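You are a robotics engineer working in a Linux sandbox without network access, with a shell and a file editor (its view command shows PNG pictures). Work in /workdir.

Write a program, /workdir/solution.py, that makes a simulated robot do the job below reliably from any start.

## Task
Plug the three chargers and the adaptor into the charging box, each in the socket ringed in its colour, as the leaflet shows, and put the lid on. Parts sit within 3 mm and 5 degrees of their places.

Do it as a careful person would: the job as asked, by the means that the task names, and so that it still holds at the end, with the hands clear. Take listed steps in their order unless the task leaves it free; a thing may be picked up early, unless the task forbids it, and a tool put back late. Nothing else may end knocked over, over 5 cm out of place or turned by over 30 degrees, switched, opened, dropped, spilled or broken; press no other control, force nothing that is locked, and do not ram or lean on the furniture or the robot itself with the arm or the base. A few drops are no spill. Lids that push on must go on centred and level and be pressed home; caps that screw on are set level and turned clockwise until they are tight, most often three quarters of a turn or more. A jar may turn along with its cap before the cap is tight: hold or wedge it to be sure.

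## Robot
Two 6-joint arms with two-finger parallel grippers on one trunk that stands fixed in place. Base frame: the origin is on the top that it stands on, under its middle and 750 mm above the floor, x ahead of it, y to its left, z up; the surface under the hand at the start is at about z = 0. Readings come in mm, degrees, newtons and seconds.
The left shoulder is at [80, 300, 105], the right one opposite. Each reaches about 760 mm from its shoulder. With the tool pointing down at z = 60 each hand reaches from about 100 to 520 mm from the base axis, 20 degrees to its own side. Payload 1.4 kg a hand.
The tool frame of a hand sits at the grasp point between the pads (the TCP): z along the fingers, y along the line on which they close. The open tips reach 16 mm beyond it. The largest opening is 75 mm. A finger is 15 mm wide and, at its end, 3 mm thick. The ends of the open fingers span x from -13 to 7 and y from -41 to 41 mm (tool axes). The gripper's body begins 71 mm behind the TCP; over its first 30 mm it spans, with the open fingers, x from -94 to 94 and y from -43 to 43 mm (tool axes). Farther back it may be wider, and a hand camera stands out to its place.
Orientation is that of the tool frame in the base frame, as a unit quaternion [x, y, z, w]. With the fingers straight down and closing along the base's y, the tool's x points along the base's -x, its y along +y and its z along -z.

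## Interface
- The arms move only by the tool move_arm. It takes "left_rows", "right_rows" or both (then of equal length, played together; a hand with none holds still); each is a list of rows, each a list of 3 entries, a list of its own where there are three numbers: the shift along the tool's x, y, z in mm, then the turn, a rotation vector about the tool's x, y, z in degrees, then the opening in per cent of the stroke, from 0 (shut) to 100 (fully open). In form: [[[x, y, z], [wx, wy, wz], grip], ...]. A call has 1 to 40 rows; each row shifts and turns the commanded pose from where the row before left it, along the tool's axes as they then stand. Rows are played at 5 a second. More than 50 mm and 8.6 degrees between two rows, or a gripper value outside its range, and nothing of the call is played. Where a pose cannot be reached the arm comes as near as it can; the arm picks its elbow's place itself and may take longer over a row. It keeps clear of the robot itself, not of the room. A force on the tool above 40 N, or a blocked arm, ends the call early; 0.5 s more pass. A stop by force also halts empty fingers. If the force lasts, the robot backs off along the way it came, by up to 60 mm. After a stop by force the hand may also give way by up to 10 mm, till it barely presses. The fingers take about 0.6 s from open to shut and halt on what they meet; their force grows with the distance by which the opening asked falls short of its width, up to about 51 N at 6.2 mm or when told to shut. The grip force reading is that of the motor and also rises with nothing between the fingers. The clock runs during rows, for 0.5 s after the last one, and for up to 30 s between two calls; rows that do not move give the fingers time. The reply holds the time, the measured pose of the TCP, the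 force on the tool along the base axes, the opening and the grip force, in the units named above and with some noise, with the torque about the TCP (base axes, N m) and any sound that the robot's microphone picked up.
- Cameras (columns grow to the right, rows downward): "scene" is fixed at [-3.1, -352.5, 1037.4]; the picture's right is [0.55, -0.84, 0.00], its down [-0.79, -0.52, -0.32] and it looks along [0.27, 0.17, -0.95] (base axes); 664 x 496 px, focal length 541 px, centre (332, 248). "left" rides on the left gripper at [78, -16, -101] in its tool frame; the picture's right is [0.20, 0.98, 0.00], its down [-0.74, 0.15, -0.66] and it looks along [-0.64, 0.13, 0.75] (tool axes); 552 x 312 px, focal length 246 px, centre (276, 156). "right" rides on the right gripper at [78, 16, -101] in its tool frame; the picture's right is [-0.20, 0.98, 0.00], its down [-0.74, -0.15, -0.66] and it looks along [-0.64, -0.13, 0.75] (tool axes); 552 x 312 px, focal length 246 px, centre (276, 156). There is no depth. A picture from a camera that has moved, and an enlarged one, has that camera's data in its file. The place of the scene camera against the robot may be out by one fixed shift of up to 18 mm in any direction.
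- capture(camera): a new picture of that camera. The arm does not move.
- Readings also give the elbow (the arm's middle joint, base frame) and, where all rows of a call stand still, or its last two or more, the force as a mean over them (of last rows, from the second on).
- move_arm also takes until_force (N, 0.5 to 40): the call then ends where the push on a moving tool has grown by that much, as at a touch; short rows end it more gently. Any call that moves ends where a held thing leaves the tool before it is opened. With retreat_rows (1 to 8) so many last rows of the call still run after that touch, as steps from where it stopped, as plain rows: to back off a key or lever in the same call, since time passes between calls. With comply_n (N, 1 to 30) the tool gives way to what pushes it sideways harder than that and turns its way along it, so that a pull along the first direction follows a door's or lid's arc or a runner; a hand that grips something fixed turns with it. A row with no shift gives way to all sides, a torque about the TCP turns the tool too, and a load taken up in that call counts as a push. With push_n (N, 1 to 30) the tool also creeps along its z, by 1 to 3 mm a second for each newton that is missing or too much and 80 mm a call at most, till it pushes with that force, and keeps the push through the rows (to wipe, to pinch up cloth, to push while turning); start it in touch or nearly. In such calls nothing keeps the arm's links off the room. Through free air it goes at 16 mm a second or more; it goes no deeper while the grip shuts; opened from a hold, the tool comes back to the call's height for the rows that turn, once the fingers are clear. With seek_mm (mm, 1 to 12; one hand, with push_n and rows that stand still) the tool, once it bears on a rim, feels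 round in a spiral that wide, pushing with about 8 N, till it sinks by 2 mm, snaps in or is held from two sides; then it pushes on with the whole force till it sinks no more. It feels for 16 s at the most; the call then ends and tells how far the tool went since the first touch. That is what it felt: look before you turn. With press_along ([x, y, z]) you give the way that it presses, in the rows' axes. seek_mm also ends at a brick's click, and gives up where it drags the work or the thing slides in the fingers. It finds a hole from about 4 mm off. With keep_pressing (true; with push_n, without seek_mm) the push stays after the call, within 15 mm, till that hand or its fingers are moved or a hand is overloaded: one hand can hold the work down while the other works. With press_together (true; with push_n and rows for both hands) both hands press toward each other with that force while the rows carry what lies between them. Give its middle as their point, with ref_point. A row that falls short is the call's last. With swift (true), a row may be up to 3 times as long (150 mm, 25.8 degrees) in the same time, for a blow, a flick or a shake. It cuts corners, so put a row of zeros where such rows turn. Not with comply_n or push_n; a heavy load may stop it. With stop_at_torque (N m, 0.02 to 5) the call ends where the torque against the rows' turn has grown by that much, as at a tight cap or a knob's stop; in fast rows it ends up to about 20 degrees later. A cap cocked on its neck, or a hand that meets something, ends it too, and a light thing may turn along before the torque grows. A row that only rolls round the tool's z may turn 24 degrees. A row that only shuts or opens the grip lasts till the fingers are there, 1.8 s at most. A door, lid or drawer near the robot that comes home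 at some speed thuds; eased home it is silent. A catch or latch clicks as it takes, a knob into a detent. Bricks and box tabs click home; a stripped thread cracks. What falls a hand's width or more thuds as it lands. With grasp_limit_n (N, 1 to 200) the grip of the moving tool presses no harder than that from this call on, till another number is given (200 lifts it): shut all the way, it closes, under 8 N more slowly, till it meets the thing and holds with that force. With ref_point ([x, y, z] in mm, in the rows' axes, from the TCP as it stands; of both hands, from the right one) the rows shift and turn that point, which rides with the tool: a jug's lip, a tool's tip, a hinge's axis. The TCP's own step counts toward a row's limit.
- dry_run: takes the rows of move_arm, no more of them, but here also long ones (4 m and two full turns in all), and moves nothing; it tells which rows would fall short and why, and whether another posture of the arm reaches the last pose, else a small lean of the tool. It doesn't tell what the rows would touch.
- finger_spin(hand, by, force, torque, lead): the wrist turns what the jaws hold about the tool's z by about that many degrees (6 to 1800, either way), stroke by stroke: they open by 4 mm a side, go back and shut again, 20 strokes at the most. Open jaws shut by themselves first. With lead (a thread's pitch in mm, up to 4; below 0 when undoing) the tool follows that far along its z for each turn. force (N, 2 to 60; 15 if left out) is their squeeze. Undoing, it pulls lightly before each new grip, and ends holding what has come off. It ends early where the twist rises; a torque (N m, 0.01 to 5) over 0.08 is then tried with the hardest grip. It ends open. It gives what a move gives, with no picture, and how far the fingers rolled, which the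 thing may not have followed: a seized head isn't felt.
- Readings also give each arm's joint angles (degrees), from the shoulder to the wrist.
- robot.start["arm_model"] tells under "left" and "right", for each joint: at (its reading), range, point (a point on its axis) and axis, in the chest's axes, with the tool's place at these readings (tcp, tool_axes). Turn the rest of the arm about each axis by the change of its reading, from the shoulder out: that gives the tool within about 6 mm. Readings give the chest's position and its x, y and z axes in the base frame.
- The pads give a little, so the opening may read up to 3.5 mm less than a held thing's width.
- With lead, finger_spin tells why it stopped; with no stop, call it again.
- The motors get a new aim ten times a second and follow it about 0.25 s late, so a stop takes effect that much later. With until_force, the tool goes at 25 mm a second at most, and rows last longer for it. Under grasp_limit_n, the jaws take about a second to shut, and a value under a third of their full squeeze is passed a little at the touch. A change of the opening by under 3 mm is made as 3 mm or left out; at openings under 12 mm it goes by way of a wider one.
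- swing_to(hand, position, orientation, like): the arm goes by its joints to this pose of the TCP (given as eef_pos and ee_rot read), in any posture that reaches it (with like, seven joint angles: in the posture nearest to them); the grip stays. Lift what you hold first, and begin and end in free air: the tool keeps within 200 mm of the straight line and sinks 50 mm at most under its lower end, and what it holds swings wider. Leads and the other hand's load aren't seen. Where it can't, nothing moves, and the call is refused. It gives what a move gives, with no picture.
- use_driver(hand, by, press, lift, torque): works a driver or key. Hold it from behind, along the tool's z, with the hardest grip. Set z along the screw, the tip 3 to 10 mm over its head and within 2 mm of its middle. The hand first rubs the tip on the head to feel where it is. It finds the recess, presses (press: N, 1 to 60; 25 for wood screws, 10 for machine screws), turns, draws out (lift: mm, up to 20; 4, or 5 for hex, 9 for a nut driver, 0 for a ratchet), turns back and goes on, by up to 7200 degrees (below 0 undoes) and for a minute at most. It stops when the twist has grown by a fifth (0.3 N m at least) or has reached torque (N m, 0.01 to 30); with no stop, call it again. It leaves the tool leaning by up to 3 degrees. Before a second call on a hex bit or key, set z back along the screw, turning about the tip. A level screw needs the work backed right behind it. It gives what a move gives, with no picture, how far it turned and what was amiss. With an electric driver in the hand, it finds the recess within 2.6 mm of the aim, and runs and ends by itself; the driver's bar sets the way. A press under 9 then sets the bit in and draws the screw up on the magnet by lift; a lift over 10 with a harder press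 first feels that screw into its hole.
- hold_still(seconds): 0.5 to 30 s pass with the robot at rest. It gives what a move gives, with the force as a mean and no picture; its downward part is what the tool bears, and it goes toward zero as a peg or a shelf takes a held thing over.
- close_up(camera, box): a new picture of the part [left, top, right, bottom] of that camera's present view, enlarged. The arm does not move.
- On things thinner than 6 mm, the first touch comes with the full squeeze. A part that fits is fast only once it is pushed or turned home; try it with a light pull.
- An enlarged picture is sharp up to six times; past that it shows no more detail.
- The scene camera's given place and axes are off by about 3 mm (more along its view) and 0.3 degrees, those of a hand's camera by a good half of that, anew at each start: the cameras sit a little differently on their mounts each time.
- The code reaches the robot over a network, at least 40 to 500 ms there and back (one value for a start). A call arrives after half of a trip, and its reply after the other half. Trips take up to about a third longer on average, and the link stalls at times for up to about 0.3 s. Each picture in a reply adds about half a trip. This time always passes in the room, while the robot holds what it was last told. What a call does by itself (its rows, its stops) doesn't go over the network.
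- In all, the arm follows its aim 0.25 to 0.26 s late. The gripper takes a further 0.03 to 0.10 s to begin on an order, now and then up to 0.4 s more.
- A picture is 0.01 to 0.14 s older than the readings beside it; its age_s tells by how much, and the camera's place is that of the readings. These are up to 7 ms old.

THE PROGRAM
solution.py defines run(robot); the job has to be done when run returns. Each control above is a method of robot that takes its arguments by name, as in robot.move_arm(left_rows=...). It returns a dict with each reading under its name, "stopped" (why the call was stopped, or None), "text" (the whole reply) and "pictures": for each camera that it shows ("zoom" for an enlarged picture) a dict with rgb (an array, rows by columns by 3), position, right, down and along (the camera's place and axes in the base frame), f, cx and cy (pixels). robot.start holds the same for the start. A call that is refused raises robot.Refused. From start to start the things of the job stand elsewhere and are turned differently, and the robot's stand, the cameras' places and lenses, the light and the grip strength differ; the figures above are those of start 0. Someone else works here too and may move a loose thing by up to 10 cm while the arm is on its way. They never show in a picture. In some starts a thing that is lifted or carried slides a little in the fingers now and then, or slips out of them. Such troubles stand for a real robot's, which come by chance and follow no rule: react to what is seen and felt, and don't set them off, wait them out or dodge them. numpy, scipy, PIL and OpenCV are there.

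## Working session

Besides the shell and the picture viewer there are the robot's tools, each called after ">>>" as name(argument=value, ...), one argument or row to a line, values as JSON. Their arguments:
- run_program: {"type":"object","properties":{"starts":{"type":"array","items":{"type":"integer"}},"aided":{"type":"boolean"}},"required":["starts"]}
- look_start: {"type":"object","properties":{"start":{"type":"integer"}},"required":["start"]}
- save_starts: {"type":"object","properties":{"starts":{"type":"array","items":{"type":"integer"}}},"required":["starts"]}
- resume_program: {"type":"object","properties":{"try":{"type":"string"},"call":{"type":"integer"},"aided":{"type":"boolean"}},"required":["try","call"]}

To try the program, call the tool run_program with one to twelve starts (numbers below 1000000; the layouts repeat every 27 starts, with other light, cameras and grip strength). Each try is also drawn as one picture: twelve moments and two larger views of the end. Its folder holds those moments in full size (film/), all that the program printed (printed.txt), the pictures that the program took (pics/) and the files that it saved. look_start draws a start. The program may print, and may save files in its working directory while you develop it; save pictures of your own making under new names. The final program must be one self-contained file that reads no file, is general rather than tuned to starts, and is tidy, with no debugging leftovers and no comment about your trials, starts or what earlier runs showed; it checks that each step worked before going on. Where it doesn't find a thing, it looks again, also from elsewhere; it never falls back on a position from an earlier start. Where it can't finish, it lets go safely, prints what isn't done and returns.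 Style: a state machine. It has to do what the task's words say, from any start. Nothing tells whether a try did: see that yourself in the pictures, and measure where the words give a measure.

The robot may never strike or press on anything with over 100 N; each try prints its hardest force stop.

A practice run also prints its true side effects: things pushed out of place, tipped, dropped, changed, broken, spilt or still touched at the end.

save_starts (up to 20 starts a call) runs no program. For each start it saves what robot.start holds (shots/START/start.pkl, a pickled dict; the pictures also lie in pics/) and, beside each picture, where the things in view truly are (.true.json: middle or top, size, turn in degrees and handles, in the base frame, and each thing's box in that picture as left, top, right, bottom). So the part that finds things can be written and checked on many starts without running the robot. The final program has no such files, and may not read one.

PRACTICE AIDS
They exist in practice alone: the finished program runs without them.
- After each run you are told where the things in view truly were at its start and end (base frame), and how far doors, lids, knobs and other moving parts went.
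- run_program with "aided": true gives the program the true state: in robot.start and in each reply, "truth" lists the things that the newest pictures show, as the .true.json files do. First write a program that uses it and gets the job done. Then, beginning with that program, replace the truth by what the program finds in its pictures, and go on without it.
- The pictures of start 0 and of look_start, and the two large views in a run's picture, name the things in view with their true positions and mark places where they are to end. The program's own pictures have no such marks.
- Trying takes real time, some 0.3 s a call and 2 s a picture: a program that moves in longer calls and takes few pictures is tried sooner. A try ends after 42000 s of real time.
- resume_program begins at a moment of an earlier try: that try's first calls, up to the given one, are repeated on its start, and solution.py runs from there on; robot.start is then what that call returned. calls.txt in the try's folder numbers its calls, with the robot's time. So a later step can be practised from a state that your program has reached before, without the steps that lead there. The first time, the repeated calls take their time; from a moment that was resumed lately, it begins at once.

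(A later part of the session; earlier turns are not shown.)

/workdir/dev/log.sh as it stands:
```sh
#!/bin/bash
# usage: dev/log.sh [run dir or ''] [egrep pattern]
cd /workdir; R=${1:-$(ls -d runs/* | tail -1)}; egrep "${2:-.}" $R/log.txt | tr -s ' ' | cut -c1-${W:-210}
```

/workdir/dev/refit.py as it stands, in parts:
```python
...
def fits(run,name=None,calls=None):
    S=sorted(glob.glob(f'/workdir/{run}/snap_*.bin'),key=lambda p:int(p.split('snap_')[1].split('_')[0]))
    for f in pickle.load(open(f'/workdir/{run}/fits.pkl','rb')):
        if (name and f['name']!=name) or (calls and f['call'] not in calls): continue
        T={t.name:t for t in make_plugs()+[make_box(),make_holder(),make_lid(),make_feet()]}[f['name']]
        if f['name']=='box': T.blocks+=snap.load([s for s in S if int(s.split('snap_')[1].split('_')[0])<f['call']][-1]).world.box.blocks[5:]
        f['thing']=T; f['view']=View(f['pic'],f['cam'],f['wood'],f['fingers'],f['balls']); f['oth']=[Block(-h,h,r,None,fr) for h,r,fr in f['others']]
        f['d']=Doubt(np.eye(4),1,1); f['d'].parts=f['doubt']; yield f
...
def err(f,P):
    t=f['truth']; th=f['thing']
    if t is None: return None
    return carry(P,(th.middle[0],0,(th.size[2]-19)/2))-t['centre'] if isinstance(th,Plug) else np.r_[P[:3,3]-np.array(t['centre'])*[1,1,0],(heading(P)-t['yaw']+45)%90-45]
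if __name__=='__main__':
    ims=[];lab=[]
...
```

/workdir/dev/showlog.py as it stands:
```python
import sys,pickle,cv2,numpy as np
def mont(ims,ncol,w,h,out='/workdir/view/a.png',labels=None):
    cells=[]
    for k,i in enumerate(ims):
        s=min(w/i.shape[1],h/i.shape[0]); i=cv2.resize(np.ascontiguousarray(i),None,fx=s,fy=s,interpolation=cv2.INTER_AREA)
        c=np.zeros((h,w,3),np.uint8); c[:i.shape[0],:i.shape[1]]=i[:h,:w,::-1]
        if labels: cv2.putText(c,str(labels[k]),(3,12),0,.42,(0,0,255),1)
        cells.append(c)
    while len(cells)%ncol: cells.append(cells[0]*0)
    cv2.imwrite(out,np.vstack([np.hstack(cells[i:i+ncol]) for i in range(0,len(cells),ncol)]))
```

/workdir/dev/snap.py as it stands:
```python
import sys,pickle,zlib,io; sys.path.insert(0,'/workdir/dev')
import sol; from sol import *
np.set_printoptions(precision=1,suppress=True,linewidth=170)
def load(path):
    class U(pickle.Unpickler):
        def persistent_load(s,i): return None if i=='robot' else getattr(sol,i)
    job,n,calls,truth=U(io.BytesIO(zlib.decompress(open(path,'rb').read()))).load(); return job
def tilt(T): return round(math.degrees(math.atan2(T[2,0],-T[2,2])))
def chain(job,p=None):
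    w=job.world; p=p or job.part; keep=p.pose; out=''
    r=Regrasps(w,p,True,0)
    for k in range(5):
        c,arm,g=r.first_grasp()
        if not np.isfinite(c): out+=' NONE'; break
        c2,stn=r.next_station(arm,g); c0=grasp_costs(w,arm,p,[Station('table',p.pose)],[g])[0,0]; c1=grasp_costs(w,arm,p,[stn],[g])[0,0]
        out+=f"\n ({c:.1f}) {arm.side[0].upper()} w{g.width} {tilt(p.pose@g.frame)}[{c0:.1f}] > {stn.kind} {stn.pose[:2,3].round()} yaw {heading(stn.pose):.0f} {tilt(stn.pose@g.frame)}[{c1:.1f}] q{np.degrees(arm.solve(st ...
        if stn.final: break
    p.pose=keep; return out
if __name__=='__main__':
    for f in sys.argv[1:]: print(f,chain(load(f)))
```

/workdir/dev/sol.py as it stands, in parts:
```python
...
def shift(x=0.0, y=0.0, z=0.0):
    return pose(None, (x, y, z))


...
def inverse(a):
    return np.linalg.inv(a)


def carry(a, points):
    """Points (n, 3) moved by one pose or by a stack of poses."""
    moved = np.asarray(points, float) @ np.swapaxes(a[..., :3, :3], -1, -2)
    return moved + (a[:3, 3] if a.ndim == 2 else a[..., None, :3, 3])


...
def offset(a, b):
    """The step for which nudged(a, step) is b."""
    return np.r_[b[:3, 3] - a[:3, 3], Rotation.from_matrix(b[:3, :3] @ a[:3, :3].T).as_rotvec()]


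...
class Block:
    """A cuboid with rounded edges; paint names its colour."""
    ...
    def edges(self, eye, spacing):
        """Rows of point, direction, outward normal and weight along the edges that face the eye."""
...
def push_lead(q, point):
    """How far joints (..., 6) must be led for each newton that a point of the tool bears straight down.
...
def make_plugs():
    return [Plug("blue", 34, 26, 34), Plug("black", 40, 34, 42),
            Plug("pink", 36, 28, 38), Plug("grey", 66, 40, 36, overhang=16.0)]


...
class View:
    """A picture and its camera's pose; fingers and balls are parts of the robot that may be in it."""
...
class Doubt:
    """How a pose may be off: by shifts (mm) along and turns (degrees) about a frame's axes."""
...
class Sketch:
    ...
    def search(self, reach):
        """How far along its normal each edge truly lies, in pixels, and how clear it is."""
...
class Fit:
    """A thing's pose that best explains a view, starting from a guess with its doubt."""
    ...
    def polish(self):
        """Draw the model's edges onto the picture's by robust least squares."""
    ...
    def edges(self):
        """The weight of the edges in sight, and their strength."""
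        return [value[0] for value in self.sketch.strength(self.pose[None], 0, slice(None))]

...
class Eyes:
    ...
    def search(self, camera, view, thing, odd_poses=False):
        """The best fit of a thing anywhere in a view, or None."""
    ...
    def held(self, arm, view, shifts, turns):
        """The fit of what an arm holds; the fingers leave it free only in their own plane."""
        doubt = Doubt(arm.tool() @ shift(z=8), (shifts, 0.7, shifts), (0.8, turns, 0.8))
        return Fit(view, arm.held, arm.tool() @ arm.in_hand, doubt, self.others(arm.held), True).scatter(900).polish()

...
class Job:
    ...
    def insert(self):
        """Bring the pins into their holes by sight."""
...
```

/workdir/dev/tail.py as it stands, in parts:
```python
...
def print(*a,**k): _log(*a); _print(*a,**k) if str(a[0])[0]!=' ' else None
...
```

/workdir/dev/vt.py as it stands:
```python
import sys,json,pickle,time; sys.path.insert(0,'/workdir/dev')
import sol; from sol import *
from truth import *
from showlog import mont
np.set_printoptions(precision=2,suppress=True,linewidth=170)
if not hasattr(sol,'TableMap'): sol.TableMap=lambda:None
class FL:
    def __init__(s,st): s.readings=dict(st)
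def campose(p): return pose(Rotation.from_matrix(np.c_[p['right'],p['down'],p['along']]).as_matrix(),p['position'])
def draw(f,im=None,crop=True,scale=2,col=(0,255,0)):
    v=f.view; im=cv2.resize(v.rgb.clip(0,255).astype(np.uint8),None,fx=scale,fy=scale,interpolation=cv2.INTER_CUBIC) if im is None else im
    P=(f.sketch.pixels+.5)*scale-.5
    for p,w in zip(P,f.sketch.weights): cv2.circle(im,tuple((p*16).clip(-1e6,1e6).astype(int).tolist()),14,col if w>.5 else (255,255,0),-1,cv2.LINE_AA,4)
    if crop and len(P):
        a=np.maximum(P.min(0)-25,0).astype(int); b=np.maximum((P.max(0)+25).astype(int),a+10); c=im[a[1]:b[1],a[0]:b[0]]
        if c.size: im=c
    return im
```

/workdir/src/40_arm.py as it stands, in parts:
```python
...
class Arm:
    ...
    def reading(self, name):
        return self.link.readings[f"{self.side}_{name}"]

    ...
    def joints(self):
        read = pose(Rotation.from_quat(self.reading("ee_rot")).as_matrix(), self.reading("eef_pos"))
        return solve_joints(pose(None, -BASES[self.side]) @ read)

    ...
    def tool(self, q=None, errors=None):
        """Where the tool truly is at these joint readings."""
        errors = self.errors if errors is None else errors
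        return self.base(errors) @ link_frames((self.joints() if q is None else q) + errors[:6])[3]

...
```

```bash
cd /workdir && W=200 dev/log.sh runs/031_start2 | egrep -v ' cal | errors |== (choose|bring)' | grep -B36 -A2 'not in its socket' | cut -c1-185
```

```text
[411] move {} [-0.6 0.1 28.1] [-1.4 -1.8 0.1] []
[412] move {} [-1.4 0.1 30.5] [-1.9 -2. 0.3] []
[413] move {} [-1.7 0.8 31.4] [-1.6 -2. 0.2] []
[414] move {} [-0.2 0. 31.1] [-2. -1.9 0.1] []
[415] move {} [-0.3 0.4 31.1] [-1.8 -2.5 -0.4] []
[416] move {} [-0.8 0.6 30.8] [-1.7 -2.3 -0.2] []
[417] move {} [-1.5 0.3 30.9] [-1.6 -2.3 0. ] []
[418] move {} [-0.5 1.1 30.2] [-1.7 -2.3 -0.2] []
[419] move {} [-1.3 -0.1 31. ] [-2.1 -2.5 0. ] []
[422] move {} [-2.3 0.6 10. ] [-1.7 -0.4 -0.1] []
[423] move {} [-1.5 1.6 18.3] [-3.3 -0.1 -0.4] []
[424] move {} [ 0. 1.7 20.1] [-3. 1.6 -0.3] []
[425] move {} [-0.3 0.9 20.3] [-2.9 1.8 -0.6] []
[426] move {} [ 0. 1. 19.6] [-2.8 1.6 -0.4] []
[427] move {} [ 0. 0.5 20. ] [-3.3 1. -0.4] []
[428] move {} [-0.4 1.2 20.6] [-3.2 0. -0.4] []
[429] move {} [-0.3 0.6 20.4] [-3.3 0.1 -0.7] []
[434] move {} [ 0.4 -0.9 13.6] [2.4 0.1 0. ] []
[435] move {} [ 2. -0.6 20.4] [ 3.6 0.6 -0.1] []
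[436] move {} [ 1.4 -0.8 20.8] [3.7 0.8 0. ] []
[437] move {} [ 1.5 -1.5 20.4] [ 3.7 0.4 -0.1] []
[438] move {} [ 1.3 -1.8 20.1] [3.5 0.5 0.2] []
[439] move {} [ 1.2 -2.3 20.9] [ 3.6 0.8 -0.2] []
[441] move {} [-5.1 1.7 17. ] [-2.8 -4.1 -0.7] []
[442] move {} [-5.8 1.9 23.5] [-3.5 -5.8 -0.6] []
[443] move {} [-5.1 1.7 28.8] [-4.1 -8. -0.3] []
[444] move {} [-4.6 1.5 29.5] [-4.1 -8. -0.5] []
[445] move {} [-5.2 1.9 30.4] [-4.5 -8. -0.2] []
[446] move {} [-5.9 0.6 31.5] [-4.6 -8.3 -0.6] []
[447] move {} [-4.2 1.8 29.5] [-4.4 -8. -0.3] []
[448] move {} [-4.7 0.6 29.6] [-3.6 -8.4 -0.3] []
[449] move {} [-5.4 2.4 30.3] [-4.7 -8.7 -0.4] []
[450] move {} [-2.7 1.4 26.7] [-3.5 -7.8 -0.5] []
[453] move {} [0.1 0.1 1. ] [-0.1 0.5 -0.2] ['heard: thud']
[454] == check_plug t=1006 real=1168
[455] fit black m-1.00 sh0.00 st0.00 li0.00 ha0.00 pin0/0.00 moved [0. 0. 0.] [0. 0. 0.] err [-17.9 122.6 -5. ]
[455] !! SETBACK the black part is not in its socket
[455] == withdraw t=1006 real=1169
[459] == survey t=1013 real=1173
```

```bash
cd /workdir && ls runs/031_start9/snap_3[5-9]* runs/031_start9/snap_4[0-7]* | tr '\n' ' '; cat > /tmp/a.py <<'EOF'
import sys; sys.path.insert(0,'/workdir/dev')
from snap import *
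import glob
for p in sys.argv[1:]:
    j=load(p); a=j.arm
    print(p[-22:],'q',np.degrees(a.joints()),'aimq',np.degrees(a.aimed),'read',a.reading('eef_pos'),a.reading('joint angles'))
    if 'push_home' in p:
        q=a.joints(); print('   lead 40',np.degrees(40*push_lead(q,a.in_hand[:3,3])),offset(a.tool(q),a.tool(q+40*push_lead(q,a.in_hand[:3,3])))[:3])
EOF
echo; python3 /tmp/a.py runs/031_start9/snap_368_push* runs/031_start9/snap_397_with* runs/031_start9/snap_402_choose* runs/031_start9/snap_4[0-4]*_push* runs/031_start9/snap_466_check* $(ls runs/031_start2/snap_*push_home.bin) runs/031_start2/snap_454_check*; W=150 dev/log.sh runs/031_start9 | awk -F'[][]' '$2>=403 && $2<=426' | grep -v settle | cut -c1-150; sed -n '396,402p' runs/031_start9/calls.txt
```

```text
runs/031_start9/snap_352_bring.bin runs/031_start9/snap_353_insert.bin runs/031_start9/snap_368_push_home.bin runs/031_start9/snap_397_withdraw.bin runs/031_start9/snap_402_bring.bin runs/031_start9/snap_402_choose.bin runs/031_start9/snap_403_insert.bin runs/031_start9/snap_418_push_home.bin runs/031_start9/snap_466_check_plug.bin runs/031_start9/snap_467_withdraw.bin runs/031_start9/snap_471_choose.bin runs/031_start9/snap_471_survey.bin 
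snap_368_push_home.bin q [ -9.8 -19.1  41.5  51.8   2.   -5.9] aimq [ -9.8 -19.1  41.5  51.8   2.   -5.9] read [263.9, -333.9, 73.5] [-9.9, -19.1, 0.0, 131.5, 51.7, 87.9, -6.0]
   lead 40 [ 0.   5.5  8.   6.9 -0.5 -0.1] [-75.7  15.6 -45.2]
/snap_397_withdraw.bin q [-9.4 26.1  0.3 46.9  1.9 -3.3] aimq [-7.2 60.9 45.7 37.5  2.  -3.5] read [464.2, -364.3, 43.8] [-9.5, 26.0, 0.0, 90.5, 46.7, 88.1, -3.3]
t9/snap_402_choose.bin q [-115.3  -47.1   29.7  -83.6   45.2  111.4] aimq [-115.3  -47.1   29.7  -83.6   45.2  111.4] read [194.6, -358.8, 571.3] [-115.2, -47.2, 0.0, 119.7, -83.4, 44.8, 111.3]
snap_418_push_home.bin q [ -9.1 -18.4  40.3  52.    0.8  -2.5] aimq [ -9.1 -18.4  40.3  52.    0.8  -2.5] read [268.3, -333.0, 76.7] [-9.2, -18.4, 0.0, 130.3, 52.0, 89.1, -2.6]
   lead 40 [ 0.   5.7  8.   7.1 -0.2 -0. ] [-76.1  15.7 -46. ]
nap_466_check_plug.bin q [  0.5 -48.2  28.3  14.4 -11.2  -6.4] aimq [  0.5 -48.2  28.3  14.4 -11.2  -6.4] read [332.7, -335.0, 399.8] [0.5, -48.2, 0.0, 118.4, 14.3, 101.4, -6.4]
snap_171_push_home.bin q [ 23.9 -25.   44.8  58.5  -7.2  18.7] aimq [ 23.9 -25.   44.8  58.5  -7.2  18.7] read [215.6, -238.4, 73.4] [23.8, -24.9, 0.0, 134.8, 58.5, 97.1, 18.6]
   lead 40 [0.  4.3 7.5 2.7 2.1 0.5] [-51.  -14.6 -42.4]
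snap_399_push_home.bin q [  4.9 -21.7  43.   61.9  -0.2   0.7] aimq [  4.6 -21.   44.1  60.6  -0.3   0.8] read [217.0, -286.7, 73.5] [4.8, -21.8, 0.0, 133.0, 61.9, 90.2, 0.7]
   lead 40 [ 0.   4.   6.8 -3.1  0.1  0. ] [-24.7  -1.6 -38.3]
nap_454_check_plug.bin q [ 20.9 -81.5  76.9 -81.9   0.3 -18.8] aimq [ 20.9 -81.5  76.9 -81.9   0.3 -18.8] read [115.9, -292.8, 460.8] [23.1, -81.4, 0.0, 167.0, -82.1, 89.8, -20.8]
[403] == insert socket [ 265. -332. 34.] tilt -18 q[-10. -19. 44. 48. 1. -5.] t=602 real=714
[405] held pink m0.60 sh0.72 st0.80 li0.86 ha0.00 pin14/0.54 moved [-0.4 -0. 0.7] [-0.2 -1.1 0.5] err [-6.9 4. -0.6] true [269.0, -360.0, 123.0] 7
[405] fit box m0.55 sh0.42 st0.86 li0.90 moved [4.2 0.4 0.3] [ 0.1 0. -1.1] err [-4.8 3.1 0. ]
[410] held pink m0.61 sh0.71 st0.78 li0.90 ha0.00 pin14/0.44 moved [-0.5 0. 0.2] [0. 0.1 0.2] err [-4.5 4.5 0. ] true [273.0, -335.0, 85.0] 3
[410] fit box m0.58 sh0.42 st0.89 li0.90 moved [0.7 1.1 0.2] [ 0.3 -0.2 0. ] err [-4.1 4.2 0.3]
[413] held pink m0.60 sh0.70 st0.78 li0.90 ha0.00 pin14/0.58 moved [0.1 0. 0. ] [ 0.1 -0.1 0. ] err [-4.6 3.2 -0.2] true [274.0, -334.0, 76.0] 4
[413] fit box m0.56 sh0.38 st0.89 li0.88 moved [-0.3 -0.9 0.1] [-0. 0.1 -0.2] err [-4.4 3.4 0.4]
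[415] held pink m0.58 sh0.68 st0.75 li0.91 ha0.00 pin14/0.40 moved [ 0.4 -0. -0.5] [0.1 0.4 0.2] err [-4.1 3.9 -0.5] true [274.0, -335.0, 70.0] 4
[415] fit box m0.54 sh0.35 st0.89 li0.89 moved [ 0.2 -0.1 -0.2] [ 0. -0. -0.] err [-4.2 3.2 0.2]
[417] move {'until_force': 10} [-1.9 -0.6 -0.4] [-0.1 -0.2 0.5] ["stopped in row 6 (right hand): the force on the tool changed by as much as was asked
[418] held pink m0.56 sh0.65 st0.75 li0.91 ha0.00 pin7/0.18 moved [ 0.3 -0.1 -0.2] [-0.2 0.1 0. ] err [-4.5 2.9 -1.1] true [273.0, -334.0, 60.0] 4
[418] fit box m0.46 sh0.24 st0.87 li0.90 moved [-0.3 -0.2 -0.1] [-0. 0.1 -0.1] err [-4.5 3. 0.2]
[418] == push_home t=625 real=743
[420] move {} [-0.7 0.7 14.9] [ 0.2 -1.1 2.3] []
[421] move {} [ 2.3 0.3 15.5] [ 0.3 -0.2 2.7] []
[422] move {} [ 2.4 -0.2 15.8] [ 0. -0.4 3.3] []
[423] move {} [ 3.3 -0.8 16.7] [ 0.1 -0.9 3. ] []
[424] move {} [ 2.7 -0.2 16.2] [ 0.3 -0.4 3.2] []
[425] move {} [ 2.4 -0.5 17.4] [-0.1 -0.8 2.9] []
[426] move {} [ 2.7 -0.4 15.7] [ 0.1 -0.5 2.7] []
396 590.1 s move_arm
397 592.5 s move_arm
398 593.9 s move_arm
399 595.0 s move_arm
400 599.4 s move_arm
401 602.3 s move_arm
402 602.5 s close_up
```

```bash
cd /workdir && cat > dev/pushes.py <<'EOF'
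import sys,re,glob
for run in sys.argv[1:]:
  for r in sorted(glob.glob(f'/workdir/runs/{run}*')):
    try: L=open(r+'/log.txt').read().split('\n')
    except Exception: continue
    ins='';held='';n=0
    for i,l in enumerate(L):
        if '== insert' in l: ins=re.sub(r' +',' ',l.split('socket')[1].split(' t=')[0]); n=0
        if 'until_force\': 10' in l: n+=1
        if ' held ' in l and 'true' in l: held=l.split('held ')[1].split()[0]+' z'+l.split('true ')[1].split(', ')[2].replace('.0]',' t')
        if '== push_home' in l:
            F=[]
            for m in L[i+1:]:
                if '==' in m: break
                k=re.search(r'move \{.*?\} \[ *(\S+) +(\S+) +(\S+?) *\]',m)
                if k: F.append(f'{float(k[3]):.0f}'+'*'*('snap' in m)+'!'*('stopped' in m))
            print(r.split('/')[-1][:3]+r.split('start')[1].rjust(3),held,'x%d'%n,ins.split('tilt')[1],' '.join(F[:16]))
EOF
python3 dev/pushes.py 026 027 031 | cut -c1-150
```

```text
026  0 blue z54 t 3 x1  -14 q[ 51. 14. 12. 57. -10. 49.] 10 19 24 30 36 13 20 27 33 35 14 20*
026  3 blue z48 t 2 x1  -23 q[-36. -14. 41. 45. 13. -34.] 14 20 27 32 5*! 2 0 -1
026  3 black z54 t 2 x1  -20 q[-43. -3. 32. 47. 13. -42.] 13 21 23* 0 -1 0 -1
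026  3 pink z56 t 3 x1  -14 q[ 58. 32. -14. 66. -11. 60.] 8 16 23 28 35* -3 -1 -1 -1
026  3 grey z51 t 1 x2  -27 q[-50. 9. 19. 42. -17. 36.] 13 19 22* 3 -3 -2 -2
026  4 blue z51 t 3 x1  -13 q[-33. -7. 34. 51. 9. -31.] 13 22 26 33 32*
026  5 blue z48 t 2 x1  -28 q[-37. -18. 43. 43. 16. -36.] 12 18 24 28*
026  5 black z52 t 1 x1  -17 q[-41. -2. 29. 50. 10. -42.] 12 16*
026  5 pink z56 t 2 x1  -13 q[ 60. 33. -17. 68. -12. 60.] 10 18 23 28*
027  2 blue z53 t 4 x1  -14 q[ 22. -22. 46. 57. -6. 18.] 11 17 24 30 31*
027  4 blue z48 t 2 x1  -15 q[-33. -8. 34. 51. 10. -32.] 13 18 22*
027  4 black z58 t 2 x1  -25 q[ 65. 40. -24. 66. -21. 62.] 15 21*
027  4 pink z56 t 4 x1  -14 q[ 58. 34. -16. 69. -12. 58.] 10 18 25 30 37 15 21 26 32 36 14 21*
027  4 grey z51 t 2 x2  -27 q[-51. 10. 18. 41. -15. 36.] 18 22*
027  5 blue z51 t 1 x1  -29 q[-38. -18. 45. 41. 17. -36.] 10 18 20*
031  0 blue z55 t 4 x1  -14 q[ 51. 14. 11. 57. -10. 50.] 12 20 25 33 37 16 23 29 36 9 17 22*
031  0 black z54 t 1 x1  -14 q[45. 6. 22. 53. -9. 43.] 10 15 22*
031  0 pink z54 t 3 x1  -14 q[37. -2. 29. 53. -8. 36.] 12 19 22 27*
031  0 grey z52 t 0 x1  -22 q[ 19. -9. 36. 58. 22. -70.] 11 14*
031 13 blue z54 t 4 x1  -14 q[ 20. -15. 40. 50. -6. 19.] 10 18 25 31 36 14 19 26 32 35 12 18 23 30 35*
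031 13 black z52 t 2 x1  -17 q[ 5. -20. 44. 48. -1. 4.] 14 21 21 23*
031 13 pink z52 t 0 x1  -14 q[-10. -17. 41. 51. 2. -10.] 11 15 19*
031 13 grey z50 t 1 x1  -11 q[ -22. -8. 34. 66. 8. -113.] 12 18 22*
031  2 blue z53 t 4 x2  -14 q[ 22. -22. 46. 57. -5. 18.] 12 19 26 32 37 14 20 23*
031  2 black z54 t 1 x1  -10 q[ 6. -20. 44. 61. -1. 1.] 16 23 28 30 31 31 31 31 31 30 31 10 18 20 20 20
031  5 blue z50 t 2 x1  -28 q[-38. -18. 44. 42. 16. -36.] 14 21 26 31 36 11 18 23 29 36 10 17 22 28 34*
031  5 black z57 t 1 x1  -14 q[-40. 0. 26. 54. 7. -42.] 15 21*
031  5 pink z57 t 4 x1  -14 q[ 60. 33. -16. 67. -12. 60.] 12 20 25 32 34 10 17*
031  5 grey z52 t 1 x1  -22 q[-51. 12. 14. 47. -14. 35.] 10 17 21*
031  8 blue z56 t 4 x2  -14 q[ 53. 13. 13. 54. -11. 52.] 12 18 23 32 35 12 19 25 29*
031  8 black z54 t 1 x1  -14 q[46. 5. 23. 50. -9. 45.] 11 19 23*
031  9 blue z54 t 4 x1  -14 q[ 17. -13. 39. 52. -3. 20.] 13 20 26 33 37 14 20 26 32 36 12 14 17* 10
031  9 black z54 t 1 x1  -17 q[ 4. -17. 43. 49. -0. 7.] 11 18 20*
031  9 pink z57 t 4 x1  -14 q[-10. -15. 41. 51. 3. -6.] 11 16 15 14 14 16 14 18 23 28 28 29 29 28 29 28
031  9 pink z60 t 4 x1  -18 q[-10. -19. 44. 48. 1. -5.] 15 16 16 17 16 17 16 16 22 27 29 30 29 30 29 28
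031  9 pink z50 t 2 x1  -24 q[ -2. -20. 44. 68. -23. 94.] 13 21 25 32 34*
031  9 grey z49 t 0 x1  -14 q[ -30. -17. 41. 72. 14. -110.] 12 15*
```

```bash
cd /workdir && cat > /tmp/a.py <<'EOF'
import sys; sys.path.insert(0,'/workdir/dev')
from refit import *
ims=[];lab=[]
for run,name in (('runs/031_start13','blue'),('runs/031_start5','pink'),('runs/031_start0','blue'),('runs/031_start13','black')):
    L=[f for f in fits(run,name)]; 
    k=max(i for i,f in enumerate(L) if not f['held'] and i<len(L)-1 and L[i+1]['held'])
    print(run,name,L[k]['truth'])
    for f in L[k:]:
        print('  ',f['call'],f['tag'],'est z-axis',np.degrees(f['pose'][:2,2]),'true tilt',f['truth'].get('tilt'),'z',f['truth']['centre'][2],'err',err(f,f['pose']))
    f=[f for f in L[k:] if f['held']][-3]
    g=Fit(f['view'],f['thing'],f['pose'],f['d'],f['oth'],True); ims.append(draw(g,scale=3)); lab.append(f'{name} {f["call"]}')
mont(ims,2,640,480,labels=lab)
EOF
python3 /tmp/a.py | cut -c1-250
```

```text
runs/031_start13 blue {'name': 'blue charger', 'centre': [336.0, -556.0, 35.0], 'size': [34.0, 26.0, 53.0], 'yaw': 0.0, 'tilt': 0, 'foot_top_z': [8.0, 61.0]}
   181 fit est z-axis [-0.4  0.2] true tilt 0 z 35.0 err [ 6.6 -4.2 -1.4]
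   185 held est z-axis [0.2 0.1] true tilt 1 z 64.0 err [ 6.3 -4.7 -0.7]
   188 held est z-axis [-0.5  1.1] true tilt 2 z 116.0 err [ 5.8  0.4 -0.5]
   192 held est z-axis [ 1.7 -1.3] true tilt 1 z 85.0 err [ 6.4  0.3 -1.1]
   196 held est z-axis [ 1.1 -0.7] true tilt 2 z 72.0 err [ 6.   1.  -0.4]
   199 held est z-axis [-0.2 -0.8] true tilt 4 z 68.0 err [ 7.  -0.1 -1.5]
   203 held est z-axis [-0.1 -1. ] true tilt 4 z 54.0 err [ 6.   0.8 -1.3]
   230 fit est z-axis [ 0.2 -0.9] true tilt 1 z 42.0 err [ 6.   0.5 -0.6]
runs/031_start5 pink {'name': 'pink charger', 'centre': [268.0, -136.0, 37.0], 'size': [36.0, 28.0, 57.0], 'yaw': 171.0, 'tilt': 0, 'foot_top_z': [8.0, 65.0]}
   286 fit est z-axis [-0.  -0.5] true tilt 0 z 37.0 err [ 1.4 -0.3 -1.9]
   290 held est z-axis [ 0.8 -0.7] true tilt 1 z 66.0 err [ 0.8  0.1 -1.4]
   290 held est z-axis [ 0.9 -0.8] true tilt 1 z 66.0 err [ 0.9  0.2 -1.5]
   293 held est z-axis [ 0.6 -1.4] true tilt 1 z 128.0 err [ 1.1 -1.  -0.2]
   297 held est z-axis [1.5 0. ] true tilt 1 z 83.0 err [ 0.3 -0.1  0. ]
   301 held est z-axis [ 0.6 -0.8] true tilt 2 z 76.0 err [ 0.9 -0.6  0.2]
   305 held est z-axis [-0.6 -0.5] true tilt 4 z 70.0 err [ 1.3 -0.9 -0.3]
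   308 held est z-axis [-3.1 -0.9] true tilt 4 z 57.0 err [ 2.1 -0.4 -1.4]
   322 fit est z-axis [-0.8  0.9] true tilt 2 z 45.0 err [ 2.6 -0.9 -1.2]
runs/031_start0 blue {'name': 'blue charger', 'centre': [458.0, -412.0, 35.0], 'size': [34.0, 26.0, 53.0], 'yaw': 169.0, 'tilt': 0, 'foot_top_z': [8.0, 61.0]}
   66 fit est z-axis [-0.7  1.4] true tilt 0 z 35.0 err [-1.4 -1.6  0.9]
   71 held est z-axis [-0.9  1.3] true tilt 0 z 64.0 err [-1.1 -1.   1.4]
   74 held est z-axis [1.9 0.5] true tilt 1 z 113.0 err [-0.1  2.4  1. ]
   78 held est z-axis [-0.3 -0.3] true tilt 2 z 83.0 err [-0.   1.9  0.6]
   78 held est z-axis [ 1.3 -0.5] true tilt 2 z 83.0 err [ 2.3  1.8 -0.9]
   81 held est z-axis [0.3 0.2] true tilt 3 z 73.0 err [ 2.   1.7 -0.4]
   83 held est z-axis [ 0.1 -0.3] true tilt 3 z 69.0 err [ 2.   2.  -0.4]
   87 held est z-axis [-0.2 -0.4] true tilt 4 z 55.0 err [ 1.9  2.4 -1.6]
   107 fit est z-axis [ 0.  -0.3] true tilt 1 z 42.0 err [ 1.4  2.4 -0.4]
runs/031_start13 black {'name': 'black charger', 'centre': [425.0, -557.0, 39.0], 'size': [40.0, 34.0, 61.0], 'yaw': 0.0, 'tilt': 0, 'foot_top_z': [8.0, 69.0]}
   267 fit est z-axis [-0.5  0.6] true tilt 0 z 39.0 err [ 7.3 -2.4 -0.7]
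   272 held est z-axis [-0.4 -1.9] true tilt 0 z 71.0 err [ 6.6 -0.9  0.5]
   275 held est z-axis [-0.8  0.6] true tilt 3 z 121.0 err [ 6.  -0.8 -0.4]
   279 held est z-axis [ 0.4 -0.6] true tilt 2 z 87.0 err [ 6.6 -1.  -0.5]
   283 held est z-axis [-0.1 -0.8] true tilt 2 z 77.0 err [ 6.8 -1.2 -0.9]
   285 held est z-axis [-0.8 -0.9] true tilt 2 z 73.0 err [ 6.8 -0.9 -0.2]
   289 held est z-axis [-0.8 -0.6] true tilt 2 z 52.0 err [ 6.3 -0.1 -1. ]
   298 fit est z-axis [ 0.7 -0.9] true tilt 0 z 46.0 err [ 6.2  0.2 -1.5]
```

View /workdir/view/a.png

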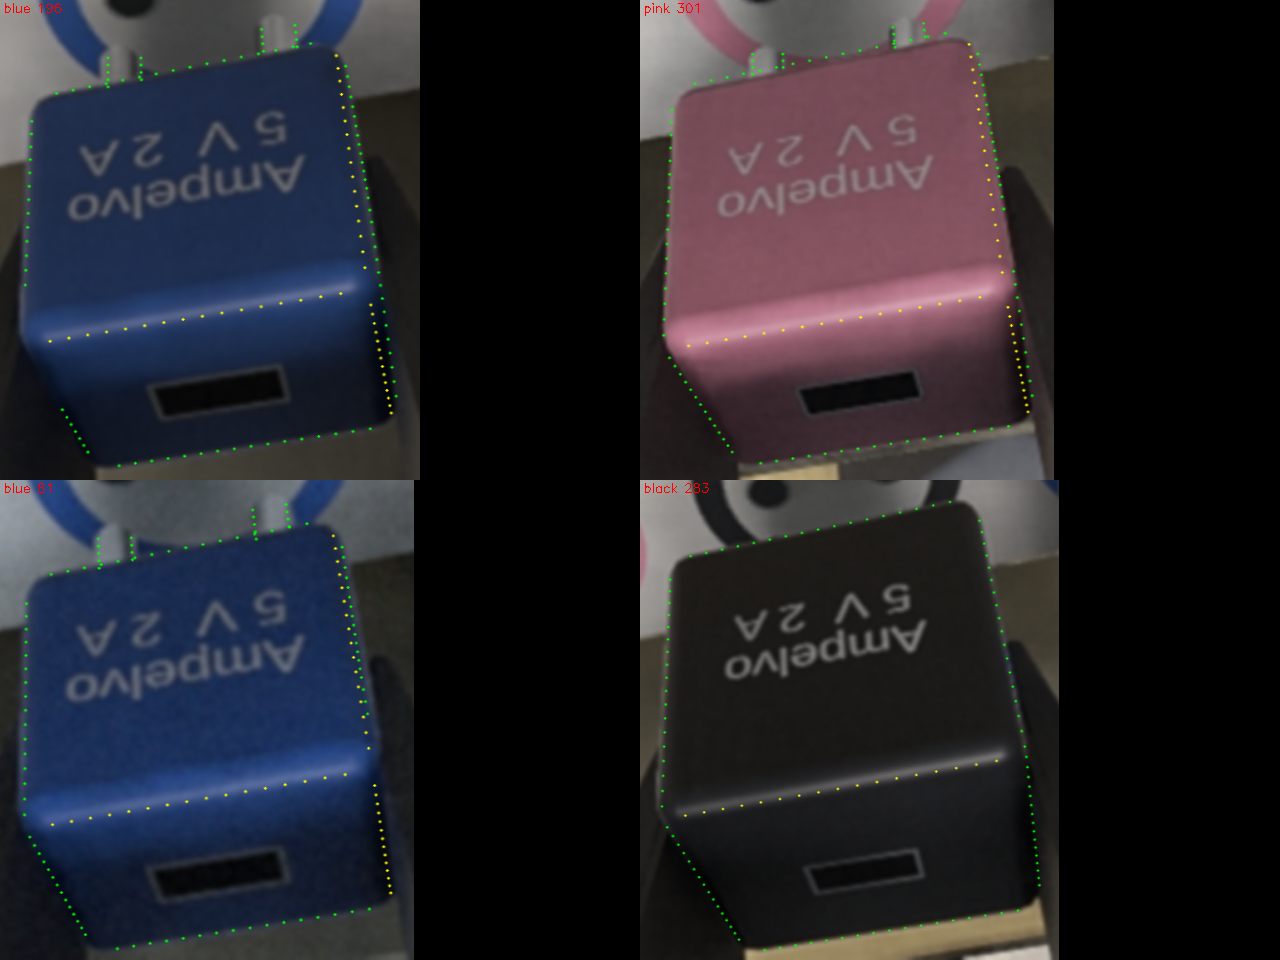

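```bash
cd /workdir
cat > dev/heldset.py <<'EOF'
from refit import *
out=[]
for run in sorted(glob.glob('/workdir/runs/0[23][167]_start*')):
    run=run[9:]
    try: L=list(fits(run))
    except Exception as e: continue
    ref=None
    for i,f in enumerate(L):
        th=f['thing']
        if not isinstance(th,Plug): continue
        if not f['held']: ref=None; stood=f['pose'][2,2]>0.99; continue
        tool=f['doubt'][0][0]@shift(z=-8)
        if ref is None: ref=inverse(tool)@f['start']; seq=(run,f['call']); n=0
        if out and out[-1]['call']==f['call'] and out[-1]['run']==run: continue
        n+=1
        if n>6: continue
        out.append(dict(run=run,call=f['call'],seq=seq,name=th.name,stood=stood,ref=ref,tool=tool,pic=f['pic'],cam=f['cam'],wood=f['wood'],fingers=f['fingers'],balls=f['balls'],others=f['others'],truth=f['truth']))
pickle.dump(out,open('/tmp/held.pkl','wb')); print(len(out))
EOF
cat > dev/heldtest.py <<'EOF'
from vt import *
import collections
np.set_printoptions(precision=1,suppress=True,linewidth=170)
H=pickle.load(open('/tmp/held.pkl','rb'))
def test(label,change=lambda p:None,stood=True,sig=(2,4)):
    R=collections.defaultdict(list)
    for h in H:
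        if h['stood']!=stood: continue
        p={t.name:t for t in make_plugs()}[h['name']]; change(p)
        if 'view' not in h: h['view']=View(h['pic'],h['cam'],h['wood'],h['fingers'],h['balls'])
        d=Doubt(h['tool']@shift(z=8),(sig[0],0.7,sig[0]),(0.8,sig[1],0.8))
        f=Fit(h['view'],p,h['tool']@h['ref'],d,[Block(-a,a,r,None,fr) for a,r,fr in h['others']],True).polish().polish()
        new=inverse(h['tool'])@f.pose; o=offset(h['ref'],new); tip=carry(new,(0,0,-19))-carry(h['ref'],(0,0,-19)); mid=carry(new,p.middle)-carry(h['ref'],p.middle)
        R[(h['name'],'W' if abs(h['ref'][1,0])>0.7 else 'T')].append(np.r_[np.degrees(o[3:]),mid,tip[0],f.edges()[1]*10]); h['fit']=f
    print(label)
    for k in sorted(R):
        a=np.array(R[k]); m=np.median(a,0); print('  ',k,len(a),'rot',m[:3],'mid',m[3:6],'tipx %.1f st %.1f'%tuple(m[6:]),'mad',1.5*np.median(np.abs(a-m),0)[[1,6]])
def radius(r):
    def c(p): p.blocks[0].radius=r
    return c
if __name__=='__main__':
    test('now')
    old=Block.edges
    def noinner(s,eye,sp):
        r=old(s,eye,sp); return r[r[:,9]==1]
    Block.edges=noinner
    test('no inner'); test('no inner r3.5',radius(3.5)); test('no inner r1.5',radius(1.5))
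EOF
cd dev; python3 heldset.py && time python3 heldtest.py
```

```text
Still running in the background as job /tmp/bash_jobs.1000/5aebaef815a0 (pid 6855).
```

```bash
cd /workdir; cat /tmp/bash_jobs.1000/5aebaef815a0/stdout | tail -30; cat /tmp/bash_jobs.1000/5aebaef815a0/stderr | tail; free -m; wc -l src/*.py
```

```text
bash: line 353:  6860 Killed                     python3 heldset.py
               total        used        free      shared  buff/cache   available
Mem:            3984         253        3820          13          69        3731
Swap:              0           0           0
  168 src/10_geometry.py
  108 src/30_kinematics.py
   98 src/35_things.py
  177 src/40_arm.py
  304 src/50_vision.py
  270 src/55_eyes.py
  332 src/60_planning.py
  579 src/70_job.py
 2036 total
```

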